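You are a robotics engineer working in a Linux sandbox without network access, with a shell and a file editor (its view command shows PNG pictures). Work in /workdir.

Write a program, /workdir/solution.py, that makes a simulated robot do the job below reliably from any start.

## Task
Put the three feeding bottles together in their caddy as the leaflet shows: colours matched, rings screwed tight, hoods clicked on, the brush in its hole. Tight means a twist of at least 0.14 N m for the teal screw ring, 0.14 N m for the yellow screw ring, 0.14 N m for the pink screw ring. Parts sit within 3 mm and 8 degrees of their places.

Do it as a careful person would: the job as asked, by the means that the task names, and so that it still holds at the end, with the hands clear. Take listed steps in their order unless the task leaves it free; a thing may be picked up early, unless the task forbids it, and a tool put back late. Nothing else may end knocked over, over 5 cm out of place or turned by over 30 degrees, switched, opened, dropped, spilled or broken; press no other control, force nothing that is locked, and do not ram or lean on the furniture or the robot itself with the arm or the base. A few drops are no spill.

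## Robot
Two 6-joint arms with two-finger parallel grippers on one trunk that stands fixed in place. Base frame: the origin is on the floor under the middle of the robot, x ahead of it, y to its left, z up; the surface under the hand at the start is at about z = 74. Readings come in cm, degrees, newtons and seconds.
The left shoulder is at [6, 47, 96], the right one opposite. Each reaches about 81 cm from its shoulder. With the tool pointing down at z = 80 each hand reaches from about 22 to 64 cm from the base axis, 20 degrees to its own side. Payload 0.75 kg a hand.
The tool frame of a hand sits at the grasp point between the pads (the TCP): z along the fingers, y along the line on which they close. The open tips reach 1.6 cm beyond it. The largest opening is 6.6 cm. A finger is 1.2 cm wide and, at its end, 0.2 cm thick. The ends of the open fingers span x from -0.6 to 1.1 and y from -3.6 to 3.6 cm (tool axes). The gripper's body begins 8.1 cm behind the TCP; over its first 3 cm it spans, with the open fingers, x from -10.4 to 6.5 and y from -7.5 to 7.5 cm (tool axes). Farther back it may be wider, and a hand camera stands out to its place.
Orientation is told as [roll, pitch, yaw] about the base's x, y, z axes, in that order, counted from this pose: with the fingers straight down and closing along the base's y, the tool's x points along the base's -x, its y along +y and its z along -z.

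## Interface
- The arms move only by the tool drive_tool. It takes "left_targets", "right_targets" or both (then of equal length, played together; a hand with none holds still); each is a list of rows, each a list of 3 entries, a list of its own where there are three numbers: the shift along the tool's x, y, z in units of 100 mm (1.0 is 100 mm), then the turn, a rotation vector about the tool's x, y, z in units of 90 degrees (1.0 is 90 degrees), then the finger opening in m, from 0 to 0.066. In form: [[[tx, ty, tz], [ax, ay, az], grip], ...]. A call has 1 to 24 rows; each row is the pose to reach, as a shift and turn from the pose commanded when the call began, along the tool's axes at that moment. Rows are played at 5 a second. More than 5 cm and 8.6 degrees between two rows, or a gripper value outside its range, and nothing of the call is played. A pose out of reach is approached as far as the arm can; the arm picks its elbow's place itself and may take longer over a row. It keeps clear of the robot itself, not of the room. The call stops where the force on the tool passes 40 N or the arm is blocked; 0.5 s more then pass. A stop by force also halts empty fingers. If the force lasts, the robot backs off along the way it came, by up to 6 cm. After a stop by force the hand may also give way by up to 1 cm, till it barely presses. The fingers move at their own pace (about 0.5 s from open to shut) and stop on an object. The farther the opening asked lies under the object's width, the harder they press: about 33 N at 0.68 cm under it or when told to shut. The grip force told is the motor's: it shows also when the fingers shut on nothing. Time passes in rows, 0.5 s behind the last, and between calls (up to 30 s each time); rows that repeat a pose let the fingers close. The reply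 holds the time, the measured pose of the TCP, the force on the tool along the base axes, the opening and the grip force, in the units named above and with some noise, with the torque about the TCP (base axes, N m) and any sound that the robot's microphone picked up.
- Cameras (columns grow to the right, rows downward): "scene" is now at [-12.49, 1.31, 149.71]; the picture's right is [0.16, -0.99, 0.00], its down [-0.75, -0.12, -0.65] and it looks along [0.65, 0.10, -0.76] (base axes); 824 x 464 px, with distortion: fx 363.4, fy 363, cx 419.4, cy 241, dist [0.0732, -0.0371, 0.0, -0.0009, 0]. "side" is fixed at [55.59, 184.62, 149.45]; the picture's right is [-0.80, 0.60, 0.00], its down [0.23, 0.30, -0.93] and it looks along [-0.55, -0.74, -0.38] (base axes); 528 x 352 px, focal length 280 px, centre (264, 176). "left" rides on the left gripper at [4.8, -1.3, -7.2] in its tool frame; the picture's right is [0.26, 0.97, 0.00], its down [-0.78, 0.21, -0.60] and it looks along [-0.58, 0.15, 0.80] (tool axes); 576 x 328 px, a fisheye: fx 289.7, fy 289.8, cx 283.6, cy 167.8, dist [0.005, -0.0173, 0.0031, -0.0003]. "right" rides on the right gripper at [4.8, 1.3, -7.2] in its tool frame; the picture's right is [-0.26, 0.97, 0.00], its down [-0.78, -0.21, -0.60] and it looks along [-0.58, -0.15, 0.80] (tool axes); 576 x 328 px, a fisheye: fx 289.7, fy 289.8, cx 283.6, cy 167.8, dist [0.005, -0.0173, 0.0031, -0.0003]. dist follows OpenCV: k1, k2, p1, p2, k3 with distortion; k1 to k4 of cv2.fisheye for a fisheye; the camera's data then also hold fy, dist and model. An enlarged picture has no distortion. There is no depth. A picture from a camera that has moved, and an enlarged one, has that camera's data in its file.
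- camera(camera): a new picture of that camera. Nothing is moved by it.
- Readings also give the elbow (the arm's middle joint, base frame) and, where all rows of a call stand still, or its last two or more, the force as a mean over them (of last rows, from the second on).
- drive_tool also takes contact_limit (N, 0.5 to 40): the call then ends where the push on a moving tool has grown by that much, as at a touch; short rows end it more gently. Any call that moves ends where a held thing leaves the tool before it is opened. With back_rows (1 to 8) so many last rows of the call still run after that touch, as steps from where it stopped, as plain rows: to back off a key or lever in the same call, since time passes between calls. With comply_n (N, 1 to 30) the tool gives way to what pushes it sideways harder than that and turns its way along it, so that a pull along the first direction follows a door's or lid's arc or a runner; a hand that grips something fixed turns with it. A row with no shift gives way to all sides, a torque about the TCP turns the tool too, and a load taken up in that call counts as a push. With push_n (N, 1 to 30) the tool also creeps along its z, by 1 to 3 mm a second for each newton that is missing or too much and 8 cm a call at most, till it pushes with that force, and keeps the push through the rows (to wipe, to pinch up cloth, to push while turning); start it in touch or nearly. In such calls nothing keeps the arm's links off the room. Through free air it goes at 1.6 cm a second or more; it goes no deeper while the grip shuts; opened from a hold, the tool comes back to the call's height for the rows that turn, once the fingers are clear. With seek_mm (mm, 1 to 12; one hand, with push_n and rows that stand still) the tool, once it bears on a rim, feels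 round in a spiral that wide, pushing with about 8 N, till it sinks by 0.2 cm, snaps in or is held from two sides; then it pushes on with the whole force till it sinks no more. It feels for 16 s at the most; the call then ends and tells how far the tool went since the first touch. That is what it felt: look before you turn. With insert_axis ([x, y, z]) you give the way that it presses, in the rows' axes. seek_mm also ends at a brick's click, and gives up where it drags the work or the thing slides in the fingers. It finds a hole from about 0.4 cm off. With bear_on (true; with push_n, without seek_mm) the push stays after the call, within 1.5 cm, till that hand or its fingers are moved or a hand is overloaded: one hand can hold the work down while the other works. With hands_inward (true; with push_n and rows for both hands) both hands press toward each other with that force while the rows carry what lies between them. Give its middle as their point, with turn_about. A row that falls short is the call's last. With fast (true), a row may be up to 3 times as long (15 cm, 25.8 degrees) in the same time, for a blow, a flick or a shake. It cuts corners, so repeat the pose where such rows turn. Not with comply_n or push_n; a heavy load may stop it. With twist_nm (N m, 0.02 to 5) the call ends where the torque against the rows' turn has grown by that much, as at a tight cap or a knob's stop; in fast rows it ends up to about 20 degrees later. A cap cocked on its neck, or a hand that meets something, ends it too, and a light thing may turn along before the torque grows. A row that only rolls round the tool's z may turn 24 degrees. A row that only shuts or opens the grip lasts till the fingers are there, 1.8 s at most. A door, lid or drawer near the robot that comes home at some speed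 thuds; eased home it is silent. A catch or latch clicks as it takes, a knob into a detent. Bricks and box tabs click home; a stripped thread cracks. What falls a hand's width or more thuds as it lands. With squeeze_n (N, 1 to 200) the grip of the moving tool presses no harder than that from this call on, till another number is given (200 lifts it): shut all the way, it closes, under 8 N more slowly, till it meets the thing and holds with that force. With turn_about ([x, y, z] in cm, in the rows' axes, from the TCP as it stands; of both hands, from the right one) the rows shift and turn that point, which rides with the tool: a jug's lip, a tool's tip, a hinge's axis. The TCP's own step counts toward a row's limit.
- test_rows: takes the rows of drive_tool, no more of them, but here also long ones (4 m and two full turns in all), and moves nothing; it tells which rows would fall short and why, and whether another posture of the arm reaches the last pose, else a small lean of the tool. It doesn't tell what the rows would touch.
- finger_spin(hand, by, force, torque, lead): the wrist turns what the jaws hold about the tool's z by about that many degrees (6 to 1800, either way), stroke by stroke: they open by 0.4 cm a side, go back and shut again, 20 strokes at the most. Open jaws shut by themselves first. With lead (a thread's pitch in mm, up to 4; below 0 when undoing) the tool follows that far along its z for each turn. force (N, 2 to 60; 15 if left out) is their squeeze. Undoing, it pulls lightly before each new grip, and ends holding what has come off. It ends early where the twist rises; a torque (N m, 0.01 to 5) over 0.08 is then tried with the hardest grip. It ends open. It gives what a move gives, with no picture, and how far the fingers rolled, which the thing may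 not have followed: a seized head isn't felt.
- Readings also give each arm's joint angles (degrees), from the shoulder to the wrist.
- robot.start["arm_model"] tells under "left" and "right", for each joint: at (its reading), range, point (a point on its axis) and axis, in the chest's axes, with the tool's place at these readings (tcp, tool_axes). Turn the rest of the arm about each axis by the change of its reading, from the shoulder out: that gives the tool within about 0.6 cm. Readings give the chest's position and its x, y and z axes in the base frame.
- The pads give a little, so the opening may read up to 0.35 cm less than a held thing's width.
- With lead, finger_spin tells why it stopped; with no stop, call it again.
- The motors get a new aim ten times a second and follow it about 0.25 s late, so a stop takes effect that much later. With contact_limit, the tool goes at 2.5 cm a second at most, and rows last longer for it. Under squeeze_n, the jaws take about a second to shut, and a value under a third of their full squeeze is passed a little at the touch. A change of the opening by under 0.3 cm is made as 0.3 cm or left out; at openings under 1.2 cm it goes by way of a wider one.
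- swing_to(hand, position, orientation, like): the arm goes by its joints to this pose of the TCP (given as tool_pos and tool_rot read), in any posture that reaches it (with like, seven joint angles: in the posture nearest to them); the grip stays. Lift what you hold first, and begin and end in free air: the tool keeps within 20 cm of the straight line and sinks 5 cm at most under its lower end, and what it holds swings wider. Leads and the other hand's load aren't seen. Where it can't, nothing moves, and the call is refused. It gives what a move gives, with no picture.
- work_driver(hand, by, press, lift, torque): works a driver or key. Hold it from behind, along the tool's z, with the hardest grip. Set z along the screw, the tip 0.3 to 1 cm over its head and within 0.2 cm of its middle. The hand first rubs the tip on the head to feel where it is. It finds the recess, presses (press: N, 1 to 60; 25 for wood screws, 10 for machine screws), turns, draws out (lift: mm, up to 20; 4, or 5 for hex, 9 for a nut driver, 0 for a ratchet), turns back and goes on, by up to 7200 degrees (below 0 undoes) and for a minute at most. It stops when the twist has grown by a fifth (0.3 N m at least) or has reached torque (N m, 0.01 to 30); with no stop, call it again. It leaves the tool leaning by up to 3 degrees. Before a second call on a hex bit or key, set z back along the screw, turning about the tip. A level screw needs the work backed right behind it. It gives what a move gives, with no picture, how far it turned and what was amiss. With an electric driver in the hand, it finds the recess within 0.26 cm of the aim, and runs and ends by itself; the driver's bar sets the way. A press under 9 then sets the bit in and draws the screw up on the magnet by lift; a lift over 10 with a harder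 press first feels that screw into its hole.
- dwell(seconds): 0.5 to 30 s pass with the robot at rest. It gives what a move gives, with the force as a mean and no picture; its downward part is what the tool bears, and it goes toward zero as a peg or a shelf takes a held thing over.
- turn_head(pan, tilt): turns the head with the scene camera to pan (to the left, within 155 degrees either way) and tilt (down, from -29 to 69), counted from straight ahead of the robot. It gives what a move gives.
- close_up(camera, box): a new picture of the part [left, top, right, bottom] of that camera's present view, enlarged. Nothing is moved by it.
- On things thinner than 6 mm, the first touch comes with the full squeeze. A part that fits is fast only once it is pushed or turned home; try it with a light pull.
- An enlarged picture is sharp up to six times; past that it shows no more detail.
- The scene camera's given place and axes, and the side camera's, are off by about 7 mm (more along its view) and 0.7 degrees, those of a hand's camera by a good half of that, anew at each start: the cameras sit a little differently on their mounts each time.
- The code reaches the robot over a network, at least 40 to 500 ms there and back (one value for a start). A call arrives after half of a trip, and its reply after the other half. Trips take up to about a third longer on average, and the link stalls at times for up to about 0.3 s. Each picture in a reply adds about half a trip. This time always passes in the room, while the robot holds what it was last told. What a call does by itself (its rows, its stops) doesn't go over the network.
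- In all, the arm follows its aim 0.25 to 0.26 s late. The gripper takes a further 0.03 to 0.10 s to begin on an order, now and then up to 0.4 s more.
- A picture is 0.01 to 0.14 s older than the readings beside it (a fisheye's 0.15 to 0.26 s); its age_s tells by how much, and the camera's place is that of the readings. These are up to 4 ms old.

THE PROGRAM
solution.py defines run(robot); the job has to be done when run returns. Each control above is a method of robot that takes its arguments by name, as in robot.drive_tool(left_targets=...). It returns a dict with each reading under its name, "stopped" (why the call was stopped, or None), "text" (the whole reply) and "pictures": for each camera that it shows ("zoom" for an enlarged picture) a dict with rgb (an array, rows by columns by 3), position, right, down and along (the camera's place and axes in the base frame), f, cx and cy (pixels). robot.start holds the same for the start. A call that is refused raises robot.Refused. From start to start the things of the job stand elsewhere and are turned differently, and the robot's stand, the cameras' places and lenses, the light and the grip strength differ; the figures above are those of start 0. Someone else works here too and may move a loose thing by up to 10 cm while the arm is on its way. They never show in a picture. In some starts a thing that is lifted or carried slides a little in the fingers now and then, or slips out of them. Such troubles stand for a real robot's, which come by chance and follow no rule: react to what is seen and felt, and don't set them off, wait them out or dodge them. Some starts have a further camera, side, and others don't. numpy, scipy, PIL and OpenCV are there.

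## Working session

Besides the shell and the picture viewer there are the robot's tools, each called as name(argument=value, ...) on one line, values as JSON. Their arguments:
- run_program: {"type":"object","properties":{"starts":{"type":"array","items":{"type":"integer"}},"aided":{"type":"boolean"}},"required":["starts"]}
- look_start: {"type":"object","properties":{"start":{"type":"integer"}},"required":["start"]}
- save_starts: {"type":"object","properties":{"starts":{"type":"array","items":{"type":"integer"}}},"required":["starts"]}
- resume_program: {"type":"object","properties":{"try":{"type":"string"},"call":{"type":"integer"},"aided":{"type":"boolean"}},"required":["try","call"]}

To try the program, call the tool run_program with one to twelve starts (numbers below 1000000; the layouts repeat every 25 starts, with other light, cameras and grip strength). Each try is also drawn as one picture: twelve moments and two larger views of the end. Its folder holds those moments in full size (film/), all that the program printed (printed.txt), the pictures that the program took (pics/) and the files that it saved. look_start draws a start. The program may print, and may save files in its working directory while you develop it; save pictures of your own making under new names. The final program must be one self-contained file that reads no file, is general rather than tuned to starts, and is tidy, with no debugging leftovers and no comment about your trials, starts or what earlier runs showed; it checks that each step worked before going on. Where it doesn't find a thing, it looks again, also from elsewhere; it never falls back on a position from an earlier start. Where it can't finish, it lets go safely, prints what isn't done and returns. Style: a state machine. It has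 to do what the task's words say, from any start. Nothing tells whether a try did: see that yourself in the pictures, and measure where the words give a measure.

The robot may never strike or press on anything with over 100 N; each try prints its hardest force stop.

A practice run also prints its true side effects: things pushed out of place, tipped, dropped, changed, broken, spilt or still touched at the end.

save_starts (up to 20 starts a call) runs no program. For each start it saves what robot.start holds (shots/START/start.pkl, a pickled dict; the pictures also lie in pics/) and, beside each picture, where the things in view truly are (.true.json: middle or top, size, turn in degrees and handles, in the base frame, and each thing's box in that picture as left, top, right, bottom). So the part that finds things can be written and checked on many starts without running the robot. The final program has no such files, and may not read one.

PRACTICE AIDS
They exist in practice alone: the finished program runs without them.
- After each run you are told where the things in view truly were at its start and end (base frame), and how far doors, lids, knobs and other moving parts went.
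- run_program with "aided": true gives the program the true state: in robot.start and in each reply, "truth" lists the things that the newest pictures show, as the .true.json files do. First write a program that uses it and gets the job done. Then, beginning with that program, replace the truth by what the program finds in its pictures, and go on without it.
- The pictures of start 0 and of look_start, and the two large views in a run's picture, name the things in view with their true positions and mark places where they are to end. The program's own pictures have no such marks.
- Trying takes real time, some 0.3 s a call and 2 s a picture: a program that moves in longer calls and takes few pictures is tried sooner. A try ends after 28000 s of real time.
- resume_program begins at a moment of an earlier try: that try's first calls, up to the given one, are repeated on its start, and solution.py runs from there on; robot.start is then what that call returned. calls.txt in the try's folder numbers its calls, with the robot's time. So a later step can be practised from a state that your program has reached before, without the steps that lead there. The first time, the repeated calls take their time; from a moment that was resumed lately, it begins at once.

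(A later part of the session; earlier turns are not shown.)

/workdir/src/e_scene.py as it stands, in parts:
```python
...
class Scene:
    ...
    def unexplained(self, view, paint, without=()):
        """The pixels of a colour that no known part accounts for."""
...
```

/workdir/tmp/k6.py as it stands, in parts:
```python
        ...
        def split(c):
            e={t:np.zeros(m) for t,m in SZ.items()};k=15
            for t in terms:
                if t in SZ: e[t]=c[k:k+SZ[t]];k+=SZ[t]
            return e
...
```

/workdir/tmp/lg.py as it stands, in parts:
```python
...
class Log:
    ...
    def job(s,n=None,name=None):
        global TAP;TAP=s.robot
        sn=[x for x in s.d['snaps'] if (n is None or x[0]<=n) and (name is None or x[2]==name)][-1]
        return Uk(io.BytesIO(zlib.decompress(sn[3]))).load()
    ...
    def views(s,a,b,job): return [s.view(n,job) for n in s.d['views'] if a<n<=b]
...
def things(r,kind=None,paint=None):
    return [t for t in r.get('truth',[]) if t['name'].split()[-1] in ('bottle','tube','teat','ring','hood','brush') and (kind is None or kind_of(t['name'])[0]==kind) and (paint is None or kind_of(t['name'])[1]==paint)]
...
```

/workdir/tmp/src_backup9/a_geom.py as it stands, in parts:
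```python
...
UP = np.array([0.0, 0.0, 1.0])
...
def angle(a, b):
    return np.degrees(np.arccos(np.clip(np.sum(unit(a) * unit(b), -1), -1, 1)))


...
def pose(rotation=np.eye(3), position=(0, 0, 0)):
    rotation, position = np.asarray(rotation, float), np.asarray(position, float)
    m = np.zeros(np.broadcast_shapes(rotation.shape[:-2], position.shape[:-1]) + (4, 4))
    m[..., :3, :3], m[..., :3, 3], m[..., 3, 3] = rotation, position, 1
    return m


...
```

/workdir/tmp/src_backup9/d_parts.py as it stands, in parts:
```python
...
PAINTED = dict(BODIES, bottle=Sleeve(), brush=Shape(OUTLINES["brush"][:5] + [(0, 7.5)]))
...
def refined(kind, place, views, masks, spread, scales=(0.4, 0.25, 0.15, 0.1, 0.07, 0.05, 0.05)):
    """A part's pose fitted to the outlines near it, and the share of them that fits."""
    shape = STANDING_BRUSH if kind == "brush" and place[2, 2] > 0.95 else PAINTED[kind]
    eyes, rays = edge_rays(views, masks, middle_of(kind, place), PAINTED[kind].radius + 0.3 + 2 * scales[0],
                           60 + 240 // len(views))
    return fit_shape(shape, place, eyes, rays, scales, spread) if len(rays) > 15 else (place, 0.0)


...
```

```bash
cd /workdir/tmp; export OMP_NUM_THREADS=1 OPENBLAS_NUM_THREADS=1; cat > t66.py <<'E'
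import glob,re,collections
R=collections.defaultdict(list)
for d in sorted(glob.glob('/workdir/runs/02[4-9]*')+glob.glob('/workdir/runs/03*')):
    try: N=open(d+'/notes.txt').read().split('\n')
    except: continue
    kind=None;n=0
    for l in N:
        if 'STATE' in l:
            if kind: R[kind].append((n,d[-12:]))
            kind=l.split()[-1] if l.split()[3]=='insert' else None;n=1
        elif kind and 'in hand' in l: n+=1
for k,v in R.items(): print(k,sorted(collections.Counter(n for n,_ in v).items()),[x for x in v if x[0]>4])
E
python3 t66.py; cat > t60.py <<'E'
from lg import *
L=Log(34,154)
for c in L.d['log']:
    if 1510<=c[0]<=1650 and c[1]=='drive_tool':
        t=things(c[3],'brush');b=things(c[3],'bottle')
        if t: print(c[0],{k:v for k,v in t[0].items() if k not in('box','name','size')},[x['centre'][:2] for x in b])
E
python3 t60.py | awk 'NR%1==0' | cut -c1-170 | head -90
```

```text
brush [(1, 40), (2, 5), (3, 4), (4, 3), (5, 1), (10, 1), (11, 1)] [(10, '027_start109'), (5, '033_start149'), (11, '034_start154')]
bottle [(1, 143), (2, 6), (4, 2)] []
vent [(1, 144), (2, 2)] []
teat [(1, 115), (2, 9), (3, 5), (4, 3), (5, 8), (7, 1), (8, 1)] [(8, '/026_start75'), (5, '/026_start75'), (5, '/027_start83'), (5, '030_start133'), (5, '030_start134'), (5, '030_start141'), (7, '033_start142'), (5, '033_start144'), (5, '033_start144'), (5, '033_start146')]
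ring [(1, 103), (2, 13), (3, 8), (4, 3), (5, 6), (6, 7)] [(6, '/025_start58'), (5, '/026_start77'), (6, '/026_start82'), (6, '/026_start86'), (5, '/026_start86'), (5, '/026_start87'), (6, '027_start109'), (6, '/027_start97'), (6, '030_start122'), (5, '030_start124'), (5, '030_start141'), (6, '033_start146'), (5, '033_start150')]
hood [(1, 105), (2, 14), (3, 12), (4, 8), (5, 1), (6, 1)] [(6, '/026_start87'), (5, '030_start124')]
1510 {'centre': [37.9, -8.0, 80.9], 'yaw': -90.0, 'tilt': 7, 'foot_top_z': [74.9, 86.9]} [[53.4, 15.3], [53.6, 7.1], [53.6, -1.4]]
1511 {'centre': [37.9, -8.0, 80.9], 'yaw': -90.0, 'tilt': 7, 'foot_top_z': [74.9, 86.9]} [[53.4, 15.3], [53.6, 7.1], [53.6, -1.4]]
1514 {'centre': [37.9, -8.0, 80.9], 'yaw': -90.0, 'tilt': 7, 'foot_top_z': [74.9, 86.9]} [[53.4, 15.3], [53.6, 7.1], [53.6, -1.4]]
1517 {'centre': [37.9, -8.0, 80.9], 'yaw': -90.0, 'tilt': 7, 'foot_top_z': [74.9, 86.9]} [[53.4, 15.3], [53.6, 7.1], [53.6, -1.4]]
1520 {'centre': [37.9, -8.0, 80.9], 'yaw': -90.0, 'tilt': 7, 'foot_top_z': [74.9, 86.9]} [[53.4, 15.3], [53.6, 7.1], [53.6, -1.4]]
1521 {'centre': [37.9, -8.0, 80.9], 'yaw': -90.0, 'tilt': 7, 'foot_top_z': [74.9, 86.9]} [[53.4, 15.3], [53.6, 7.1], [53.6, -1.4]]
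1522 {'centre': [37.9, -8.0, 80.9], 'yaw': -90.0, 'tilt': 7, 'foot_top_z': [74.9, 86.9]} [[53.4, 15.3], [53.6, 7.1], [53.6, -1.4]]
1523 {'centre': [37.9, -8.0, 80.9], 'yaw': -90.0, 'tilt': 7, 'foot_top_z': [74.9, 86.9]} [[53.4, 15.3], [53.6, 7.1], [53.6, -1.4]]
1524 {'centre': [37.9, -8.0, 80.9], 'yaw': -90.0, 'tilt': 7, 'foot_top_z': [74.9, 86.9]} [[53.4, 15.3], [53.6, 7.1], [53.6, -1.4]]
1525 {'centre': [37.9, -8.0, 80.9], 'yaw': -90.0, 'tilt': 7, 'foot_top_z': [74.9, 86.9]} [[53.4, 15.3], [53.6, 7.0], [53.6, -1.4]]
1526 {'centre': [38.0, -7.8, 84.2], 'yaw': -90.0, 'tilt': 7, 'foot_top_z': [78.2, 90.2]} [[53.4, 15.3], [53.6, 7.0], [53.6, -1.4]]
1529 {'centre': [44.9, -6.4, 84.9], 'yaw': -173.0, 'tilt': 30, 'foot_top_z': [79.3, 90.6]} [[53.4, 15.3], [53.6, 7.0], [53.6, -1.4]]
1530 {'centre': [46.6, -4.9, 87.2], 'yaw': 146.0, 'tilt': 9, 'foot_top_z': [81.1, 93.2]} [[53.4, 15.3], [53.6, 7.0], [53.6, -1.4]]
1533 {'centre': [54.2, -7.7, 86.0], 'yaw': 146.0, 'tilt': 9, 'foot_top_z': [80.0, 92.0]} [[53.4, 15.3], [53.6, 7.0], [53.6, -1.4]]
1536 {'centre': [54.4, -7.6, 84.2], 'yaw': 146.0, 'tilt': 9, 'foot_top_z': [78.2, 90.2]} [[53.4, 15.3], [53.6, 7.0], [53.6, -1.4]]
1537 {'centre': [54.5, -7.5, 83.7], 'yaw': 145.0, 'tilt': 9, 'foot_top_z': [77.7, 89.8]} [[53.4, 15.3], [53.6, 7.1], [53.6, -1.4]]
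1538 {'centre': [54.5, -7.8, 86.9], 'yaw': 145.0, 'tilt': 9, 'foot_top_z': [80.9, 93.0]} [[53.4, 15.3], [53.6, 7.0], [53.6, -1.4]]
1541 {'centre': [54.5, -7.5, 84.4], 'yaw': 145.0, 'tilt': 9, 'foot_top_z': [78.4, 90.5]} [[53.4, 15.3], [53.6, 7.0], [53.6, -1.4]]
1542 {'centre': [54.4, -7.3, 84.2], 'yaw': 145.0, 'tilt': 10, 'foot_top_z': [78.2, 90.2]} [[53.4, 15.3], [53.6, 7.0], [53.6, -1.4]]
1543 {'centre': [54.6, -7.4, 84.5], 'yaw': 145.0, 'tilt': 10, 'foot_top_z': [78.5, 90.5]} [[53.4, 15.3], [53.6, 7.0], [53.6, -1.4]]
1544 {'centre': [54.6, -7.4, 83.8], 'yaw': 145.0, 'tilt': 10, 'foot_top_z': [77.7, 89.8]} [[53.4, 15.3], [53.6, 7.0], [53.6, -1.4]]
1545 {'centre': [54.5, -7.7, 86.9], 'yaw': 145.0, 'tilt': 10, 'foot_top_z': [80.9, 93.0]} [[53.4, 15.3], [53.6, 7.0], [53.6, -1.4]]
1548 {'centre': [54.7, -7.6, 84.4], 'yaw': 145.0, 'tilt': 10, 'foot_top_z': [78.3, 90.4]} [[53.4, 15.3], [53.6, 7.0], [53.6, -1.4]]
1549 {'centre': [54.5, -7.6, 84.2], 'yaw': 146.0, 'tilt': 10, 'foot_top_z': [78.2, 90.2]} [[53.4, 15.3], [53.6, 7.0], [53.6, -1.4]]
1550 {'centre': [54.7, -7.5, 84.4], 'yaw': 146.0, 'tilt': 10, 'foot_top_z': [78.4, 90.5]} [[53.4, 15.3], [53.6, 7.0], [53.6, -1.4]]
1551 {'centre': [54.6, -7.7, 83.7], 'yaw': 145.0, 'tilt': 10, 'foot_top_z': [77.7, 89.8]} [[53.4, 15.3], [53.6, 7.0], [53.6, -1.4]]
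1552 {'centre': [54.5, -7.7, 86.8], 'yaw': 145.0, 'tilt': 10, 'foot_top_z': [80.8, 92.8]} [[53.4, 15.3], [53.6, 7.0], [53.6, -1.4]]
1555 {'centre': [54.4, -7.6, 84.4], 'yaw': 145.0, 'tilt': 10, 'foot_top_z': [78.4, 90.5]} [[53.4, 15.3], [53.6, 7.0], [53.6, -1.4]]
1556 {'centre': [54.1, -7.8, 84.2], 'yaw': 145.0, 'tilt': 10, 'foot_top_z': [78.2, 90.3]} [[53.4, 15.3], [53.6, 7.0], [53.6, -1.4]]
1557 {'centre': [54.3, -7.2, 84.5], 'yaw': 145.0, 'tilt': 10, 'foot_top_z': [78.5, 90.5]} [[53.4, 15.3], [53.6, 7.0], [53.6, -1.4]]
1558 {'centre': [54.6, -7.5, 83.2], 'yaw': 145.0, 'tilt': 11, 'foot_top_z': [77.2, 89.2]} [[53.4, 15.3], [53.6, 7.0], [53.6, -1.4]]
1559 {'centre': [54.7, -7.3, 82.5], 'yaw': 144.0, 'tilt': 14, 'foot_top_z': [76.5, 88.5]} [[53.4, 15.3], [53.6, 7.0], [53.6, -1.4]]
1560 {'centre': [53.8, -7.2, 86.0], 'yaw': 144.0, 'tilt': 14, 'foot_top_z': [80.0, 92.1]} [[53.3, 15.8], [53.2, 7.5], [53.0, -0.9]]
1563 {'centre': [53.8, -8.8, 84.3], 'yaw': 158.0, 'tilt': 1, 'foot_top_z': [78.4, 90.2]} [[53.3, 15.0], [53.2, 6.5], [52.9, -2.0]]
1564 {'centre': [53.5, -8.3, 84.3], 'yaw': 159.0, 'tilt': 1, 'foot_top_z': [78.4, 90.2]} [[53.3, 15.0], [53.2, 6.5], [52.9, -2.0]]
1565 {'centre': [53.7, -8.9, 84.1], 'yaw': 158.0, 'tilt': 1, 'foot_top_z': [78.2, 90.0]} [[53.3, 15.0], [53.2, 6.5], [52.9, -2.0]]
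1566 {'centre': [53.7, -8.5, 83.9], 'yaw': 158.0, 'tilt': 1, 'foot_top_z': [78.0, 89.8]} [[53.3, 15.0], [53.2, 6.5], [52.9, -2.0]]
1567 {'centre': [53.7, -8.5, 86.8], 'yaw': 158.0, 'tilt': 0, 'foot_top_z': [80.9, 92.7]} [[53.3, 15.0], [53.2, 6.5], [52.9, -2.0]]
1570 {'centre': [53.7, -8.3, 84.2], 'yaw': 159.0, 'tilt': 0, 'foot_top_z': [78.3, 90.1]} [[53.3, 15.0], [53.2, 6.5], [52.9, -2.0]]
1571 {'centre': [53.7, -8.2, 83.9], 'yaw': 159.0, 'tilt': 1, 'foot_top_z': [78.0, 89.8]} [[53.3, 15.0], [53.2, 6.5], [52.9, -2.0]]
1572 {'centre': [53.7, -8.4, 87.1], 'yaw': 159.0, 'tilt': 0, 'foot_top_z': [81.2, 93.0]} [[53.3, 15.0], [53.2, 6.5], [52.9, -2.0]]
1575 {'centre': [53.9, -8.1, 84.4], 'yaw': 159.0, 'tilt': 0, 'foot_top_z': [78.5, 90.3]} [[53.3, 15.0], [53.2, 6.5], [52.9, -2.0]]
1576 {'centre': [54.0, -8.1, 83.9], 'yaw': 158.0, 'tilt': 1, 'foot_top_z': [78.0, 89.8]} [[53.3, 15.0], [53.2, 6.5], [52.9, -2.0]]
1577 {'centre': [53.7, -8.5, 86.8], 'yaw': 159.0, 'tilt': 0, 'foot_top_z': [80.9, 92.7]} [[53.3, 15.0], [53.2, 6.5], [52.9, -2.0]]
1580 {'centre': [53.6, -8.1, 84.6], 'yaw': 159.0, 'tilt': 1, 'foot_top_z': [78.6, 90.5]} [[53.3, 15.0], [53.2, 6.5], [52.9, -2.0]]
1581 {'centre': [53.3, -8.2, 84.4], 'yaw': 159.0, 'tilt': 1, 'foot_top_z': [78.4, 90.3]} [[53.3, 15.0], [53.2, 6.5], [52.9, -2.0]]
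1582 {'centre': [53.4, -8.1, 84.3], 'yaw': 159.0, 'tilt': 0, 'foot_top_z': [78.4, 90.2]} [[53.3, 15.0], [53.2, 6.5], [52.9, -2.0]]
1583 {'centre': [53.8, -8.0, 83.9], 'yaw': 158.0, 'tilt': 1, 'foot_top_z': [78.0, 89.8]} [[53.3, 15.0], [53.2, 6.5], [52.9, -2.0]]
1584 {'centre': [53.9, -8.4, 87.1], 'yaw': 158.0, 'tilt': 1, 'foot_top_z': [81.2, 93.0]} [[53.3, 15.0], [53.2, 6.5], [52.9, -2.0]]
1587 {'centre': [54.0, -8.6, 84.4], 'yaw': 159.0, 'tilt': 0, 'foot_top_z': [78.5, 90.4]} [[53.3, 15.0], [53.2, 6.5], [52.9, -2.0]]
1588 {'centre': [53.7, -8.5, 84.2], 'yaw': 159.0, 'tilt': 0, 'foot_top_z': [78.3, 90.1]} [[53.3, 15.0], [53.2, 6.5], [52.9, -2.0]]
1589 {'centre': [54.1, -8.5, 84.6], 'yaw': 159.0, 'tilt': 1, 'foot_top_z': [78.7, 90.6]} [[53.3, 15.0], [53.2, 6.5], [52.9, -2.0]]
1590 {'centre': [54.0, -8.2, 83.9], 'yaw': 159.0, 'tilt': 1, 'foot_top_z': [78.0, 89.8]} [[53.3, 15.0], [53.2, 6.5], [52.9, -2.0]]
1591 {'centre': [53.6, -8.1, 87.1], 'yaw': 159.0, 'tilt': 1, 'foot_top_z': [81.2, 93.1]} [[53.3, 15.0], [53.2, 6.5], [52.9, -2.0]]
1594 {'centre': [53.4, -8.4, 84.5], 'yaw': 159.0, 'tilt': 0, 'foot_top_z': [78.6, 90.4]} [[53.3, 15.0], [53.2, 6.5], [52.9, -2.0]]
1595 {'centre': [53.6, -8.5, 84.4], 'yaw': 159.0, 'tilt': 1, 'foot_top_z': [78.5, 90.3]} [[53.3, 15.0], [53.2, 6.5], [52.9, -2.0]]
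1596 {'centre': [53.7, -8.6, 83.9], 'yaw': 158.0, 'tilt': 1, 'foot_top_z': [78.0, 89.8]} [[53.3, 15.0], [53.2, 6.5], [52.9, -2.0]]
1597 {'centre': [53.6, -8.5, 86.9], 'yaw': 158.0, 'tilt': 0, 'foot_top_z': [81.0, 92.8]} [[53.3, 15.0], [53.2, 6.5], [52.9, -2.0]]
1601 {'centre': [53.7, -8.4, 87.2], 'yaw': 159.0, 'tilt': 0, 'foot_top_z': [81.3, 93.1]} [[53.3, 15.0], [53.2, 6.5], [52.9, -2.0]]
1602 {'centre': [38.1, -17.7, 81.1], 'yaw': 162.0, 'tilt': 62, 'foot_top_z': [77.2, 85.1]} [[53.3, 15.0], [53.2, 6.5], [52.9, -2.0]]
1603 {'centre': [37.0, -24.9, 79.1], 'yaw': 151.0, 'tilt': 87, 'foot_top_z': [77.6, 80.7]} [[53.3, 15.0], [53.2, 6.5], [52.9, -2.0]]
1604 {'centre': [36.8, -24.9, 76.0], 'yaw': 151.0, 'tilt': 87, 'foot_top_z': [74.5, 77.5]} [[53.3, 15.0], [53.2, 6.5], [52.9, -2.0]]
1605 {'centre': [37.5, -25.4, 75.8], 'yaw': 152.0, 'tilt': 88, 'foot_top_z': [74.3, 77.3]} [[53.3, 15.0], [53.2, 6.5], [52.9, -2.0]]
1606 {'centre': [37.5, -25.4, 75.8], 'yaw': 152.0, 'tilt': 88, 'foot_top_z': [74.3, 77.3]} [[53.3, 15.0], [53.2, 6.5], [52.9, -2.0]]
1609 {'centre': [37.5, -25.4, 75.8], 'yaw': 152.0, 'tilt': 88, 'foot_top_z': [74.3, 77.3]} [[53.3, 15.0], [53.2, 6.5], [52.9, -2.0]]
1612 {'centre': [37.5, -25.4, 75.8], 'yaw': 152.0, 'tilt': 88, 'foot_top_z': [74.3, 77.3]} [[53.3, 15.0], [53.2, 6.5], [52.9, -2.0]]
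1615 {'centre': [37.5, -25.4, 75.8], 'yaw': 152.0, 'tilt': 88, 'foot_top_z': [74.3, 77.3]} [[53.3, 15.0], [53.2, 6.5], [52.9, -2.0]]
1618 {'centre': [37.5, -25.4, 75.8], 'yaw': 152.0, 'tilt': 88, 'foot_top_z': [74.3, 77.3]} [[53.3, 15.0], [53.2, 6.5], [52.9, -2.0]]
1619 {'centre': [37.5, -25.4, 75.8], 'yaw': 152.0, 'tilt': 88, 'foot_top_z': [74.3, 77.3]} [[53.3, 15.0], [53.2, 6.5], [52.9, -2.0]]
1620 {'centre': [37.5, -25.4, 75.8], 'yaw': 152.0, 'tilt': 88, 'foot_top_z': [74.3, 77.3]} [[53.3, 15.0], [53.2, 6.5], [52.9, -2.0]]
1621 {'centre': [37.5, -25.4, 75.8], 'yaw': 152.0, 'tilt': 88, 'foot_top_z': [74.3, 77.3]} [[53.3, 15.0], [53.2, 6.5], [52.9, -2.0]]
1622 {'centre': [37.5, -25.4, 75.8], 'yaw': 152.0, 'tilt': 88, 'foot_top_z': [74.3, 77.3]} [[53.3, 15.0], [53.2, 6.5], [52.9, -2.0]]
1623 {'centre': [37.5, -25.3, 75.8], 'yaw': 153.0, 'tilt': 88, 'foot_top_z': [74.3, 77.3]} [[53.3, 15.0], [53.2, 6.5], [52.9, -2.0]]
1624 {'centre': [37.5, -25.3, 78.8], 'yaw': 153.0, 'tilt': 88, 'foot_top_z': [77.3, 80.3]} [[53.3, 15.0], [53.2, 6.5], [52.9, -2.0]]
1627 {'centre': [48.5, -23.0, 89.4], 'yaw': -94.0, 'tilt': 5, 'foot_top_z': [83.5, 95.4]} [[53.3, 15.0], [53.2, 6.5], [52.9, -2.0]]
1628 {'centre': [48.1, -23.2, 85.6], 'yaw': -94.0, 'tilt': 1, 'foot_top_z': [79.7, 91.5]} [[53.3, 15.0], [53.2, 6.5], [52.9, -2.0]]
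1631 {'centre': [53.2, -8.4, 86.1], 'yaw': -85.0, 'tilt': 0, 'foot_top_z': [80.2, 92.0]} [[53.3, 15.0], [53.2, 6.5], [52.9, -2.0]]
1634 {'centre': [53.2, -8.7, 84.1], 'yaw': -85.0, 'tilt': 1, 'foot_top_z': [78.2, 90.0]} [[53.3, 15.0], [53.2, 6.5], [52.9, -2.0]]
1635 {'centre': [53.2, -8.6, 84.0], 'yaw': -85.0, 'tilt': 0, 'foot_top_z': [78.1, 89.9]} [[53.3, 15.0], [53.2, 6.5], [52.9, -2.0]]
1636 {'centre': [52.9, -8.6, 84.0], 'yaw': -85.0, 'tilt': 0, 'foot_top_z': [78.1, 90.0]} [[53.3, 15.0], [53.2, 6.5], [52.9, -2.0]]
1637 {'centre': [53.2, -8.5, 83.7], 'yaw': -86.0, 'tilt': 2, 'foot_top_z': [77.8, 89.7]} [[53.3, 15.0], [53.2, 6.5], [52.9, -2.0]]
1638 {'centre': [53.2, -8.8, 86.4], 'yaw': -86.0, 'tilt': 1, 'foot_top_z': [80.4, 92.3]} [[53.3, 15.0], [53.2, 6.5], [52.9, -2.0]]
1641 {'centre': [53.2, -8.5, 84.2], 'yaw': -86.0, 'tilt': 0, 'foot_top_z': [78.3, 90.2]} [[53.3, 15.0], [53.2, 6.5], [52.9, -2.0]]
1642 {'centre': [52.9, -8.5, 84.0], 'yaw': -86.0, 'tilt': 1, 'foot_top_z': [78.1, 89.9]} [[53.3, 15.0], [53.2, 6.5], [52.9, -2.0]]
1643 {'centre': [53.0, -8.5, 84.1], 'yaw': -86.0, 'tilt': 1, 'foot_top_z': [78.2, 90.1]} [[53.3, 15.0], [53.2, 6.5], [52.9, -2.0]]
1644 {'centre': [53.1, -8.5, 83.2], 'yaw': -86.0, 'tilt': 1, 'foot_top_z': [77.3, 89.1]} [[53.3, 15.0], [53.2, 6.5], [52.9, -2.0]]
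1645 {'centre': [53.1, -8.5, 81.6], 'yaw': -86.0, 'tilt': 1, 'foot_top_z': [75.7, 87.5]} [[53.3, 15.0], [53.2, 6.5], [52.9, -2.0]]
1646 {'centre': [53.0, -8.5, 81.6], 'yaw': -86.0, 'tilt': 0, 'foot_top_z': [75.7, 87.5]} [[53.3, 15.0], [53.2, 6.5], [52.9, -2.0]]
1647 {'centre': [53.0, -8.5, 81.6], 'yaw': -86.0, 'tilt': 0, 'foot_top_z': [75.7, 87.5]} [[53.3, 15.0], [53.2, 6.5], [52.9, -2.0]]
1650 {'centre': [53.0, -8.5, 81.6], 'yaw': -86.0, 'tilt': 0, 'foot_top_z': [75.7, 87.5]} [[53.3, 15.0], [53.2, 6.5], [52.9, -2.0]]
```

```bash
cd /workdir/tmp; export OMP_NUM_THREADS=1 OPENBLAS_NUM_THREADS=1; cat > t67.py <<'E'
from lg import *
import sys
for d in sys.argv[1:]:
    run,st=re.match(r'.*/(\d+)_start(\d+)',d).groups()
    try: L=Log(run,st)
    except Exception as e: continue
    S=L.d['snaps']
    for i,s in enumerate(S[:-2]):
        if s[2]!='inspect' or not any(n.startswith(f'[{s[0]} ') and 'STATE inspect orange' in n for n in L.d['notes']): continue
        j=L.job(s[0],'inspect');part=j.part
        if part.pose[2,2]<0.9: continue
        V=L.views(s[0],S[i+2][0],j)[:3];out=[]
        T=things(L.calls[V[0].number][3],'brush')
        for k in range(1,len(V)+1):
            masks=[j.scene.unexplained(v,'orange',[part]) for v in V[:k]]
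            up=pose(position=part.middle-PAINTED['brush'].centre)
            a,sa=refined('brush',up,V[:k],masks,(1,1,.3,.5,.5,6))
            b,sb=refined('brush',a,V[:k],masks,(1,1,.3,6,6,6))
            part.pose=a
            out.append(f"{sa:.2f}/{sb:.2f} t{angle(b[:3,2],UP):.1f}")
        print(run,st,'true',T and T[0]['tilt'],' | '.join(out),flush=True)
E
python3 t67.py ../runs/033_start* ../runs/034* > o1.txt 2>&1 & python3 t67.py ../runs/030_start* ../runs/027* > o2.txt 2>&1; wait; cat o1.txt o2.txt
```

```text
033 142 true 0 0.64/0.63 t3.3 | 0.73/0.73 t0.6 | 0.72/0.72 t0.7
033 143 true 0 0.60/0.54 t1.6 | 0.67/0.68 t0.8 | 0.65/0.65 t0.7
033 144 true 0 0.70/0.67 t2.6 | 0.62/0.63 t0.1 | 0.63/0.63 t0.2
033 145 true 0 0.73/0.70 t1.2 | 0.74/0.75 t0.5 | 0.72/0.72 t0.6
033 146 true 0 0.68/0.73 t0.8 | 0.66/0.67 t0.7 | 0.67/0.67 t1.0
033 147 true 0 0.70/0.69 t2.0 | 0.73/0.75 t0.6 | 0.74/0.74 t0.5
033 148 true 0 0.68/0.66 t2.9 | 0.71/0.70 t0.1 | 0.70/0.70 t0.2
033 149 true 0 0.59/0.52 t1.0 | 0.63/0.65 t1.1 | 0.64/0.65 t1.3
033 150 true 0 0.76/0.74 t2.5 | 0.78/0.78 t0.6 | 0.75/0.75 t0.6
033 151 true 0 0.68/0.64 t2.7 | 0.76/0.75 t0.3 | 0.75/0.76 t0.4
033 152 true 0 0.69/0.68 t2.4 | 0.74/0.75 t0.4 | 0.74/0.73 t0.3
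034 154 true 7 0.24/0.50 t6.7 | 0.33/0.60 t7.8 | 0.40/0.62 t8.0
030 121 true 0 0.71/0.71 t2.4 | 0.73/0.72 t0.6 | 0.73/0.74 t0.6
030 122 true 0 0.69/0.70 t2.0 | 0.72/0.73 t0.8 | 0.71/0.70 t0.5
030 123 true 0 0.66/0.69 t3.4 | 0.67/0.67 t0.6 | 0.66/0.66 t0.6
030 124 true 0 0.73/0.70 t1.2 | 0.74/0.74 t0.6 | 0.72/0.72 t0.7
030 129 true 0 0.53/0.53 t1.4 | 0.52/0.52 t0.6 | 0.54/0.54 t0.6
030 130 true 0 0.54/0.48 t2.1 | 0.61/0.61 t0.5 | 0.59/0.60 t0.6
030 131 true 0 0.71/0.66 t0.9 | 0.71/0.70 t0.4 | 0.69/0.70 t0.4
030 133 true 0 0.50/0.47 t1.4 | 0.57/0.58 t0.5 | 0.58/0.58 t0.5
030 134 true 0 0.74/0.72 t1.1 | 0.76/0.76 t0.4 | 0.73/0.73 t0.4
030 140 true 0 0.73/0.71 t0.9 | 0.75/0.76 t0.6 | 0.75/0.75 t0.7
030 141 true 0 0.69/0.67 t0.9 | 0.73/0.75 t0.5 | 0.75/0.75 t0.6
027 109 true 0 0.73/0.71 t0.8 | 0.76/0.75 t0.5 | 0.73/0.73 t0.6
027 110 true 0 0.68/0.68 t0.9 | 0.72/0.74 t0.8 | 0.70/0.71 t0.6
027 79 true 0 0.58/0.53 t1.2 | 0.57/0.58 t0.4 | 0.56/0.57 t0.6
027 80 true 0 0.71/0.71 t2.5 | 0.71/0.71 t0.4 | 0.69/0.71 t0.3
027 81 true 0 0.73/0.69 t0.7 | 0.73/0.73 t0.6 | 0.69/0.70 t0.7
027 83 true 0 0.64/0.60 t1.5 | 0.65/0.63 t0.3 | 0.62/0.62 t0.9
027 90 true 0 0.74/0.70 t1.2 | 0.74/0.73 t0.5 | 0.70/0.71 t0.6
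027 91 true 0 0.72/0.71 t1.0 | 0.74/0.74 t0.7 | 0.73/0.74 t0.7
027 92 true 0 0.61/0.69 t1.2 | 0.64/0.62 t0.5
027 92 true 0 0.61/0.68 t1.4 | 0.65/0.63 t0.3
027 92 true 0 0.60/0.67 t1.4 | 0.62/0.63 t0.2
027 92 true 0 0.62/0.68 t1.2 | 0.62/0.61 t0.3 | 0.64/0.65 t1.4
027 96 true 0 0.62/0.69 t1.0 | 0.64/0.65 t0.4 | 0.66/0.67 t1.2
027 97 true 0 0.70/0.69 t2.9 | 0.68/0.69 t0.7 | 0.69/0.69 t0.8
027 98 true 0 0.71/0.69 t3.0 | 0.65/0.65 t0.2 | 0.65/0.64 t0.3
```

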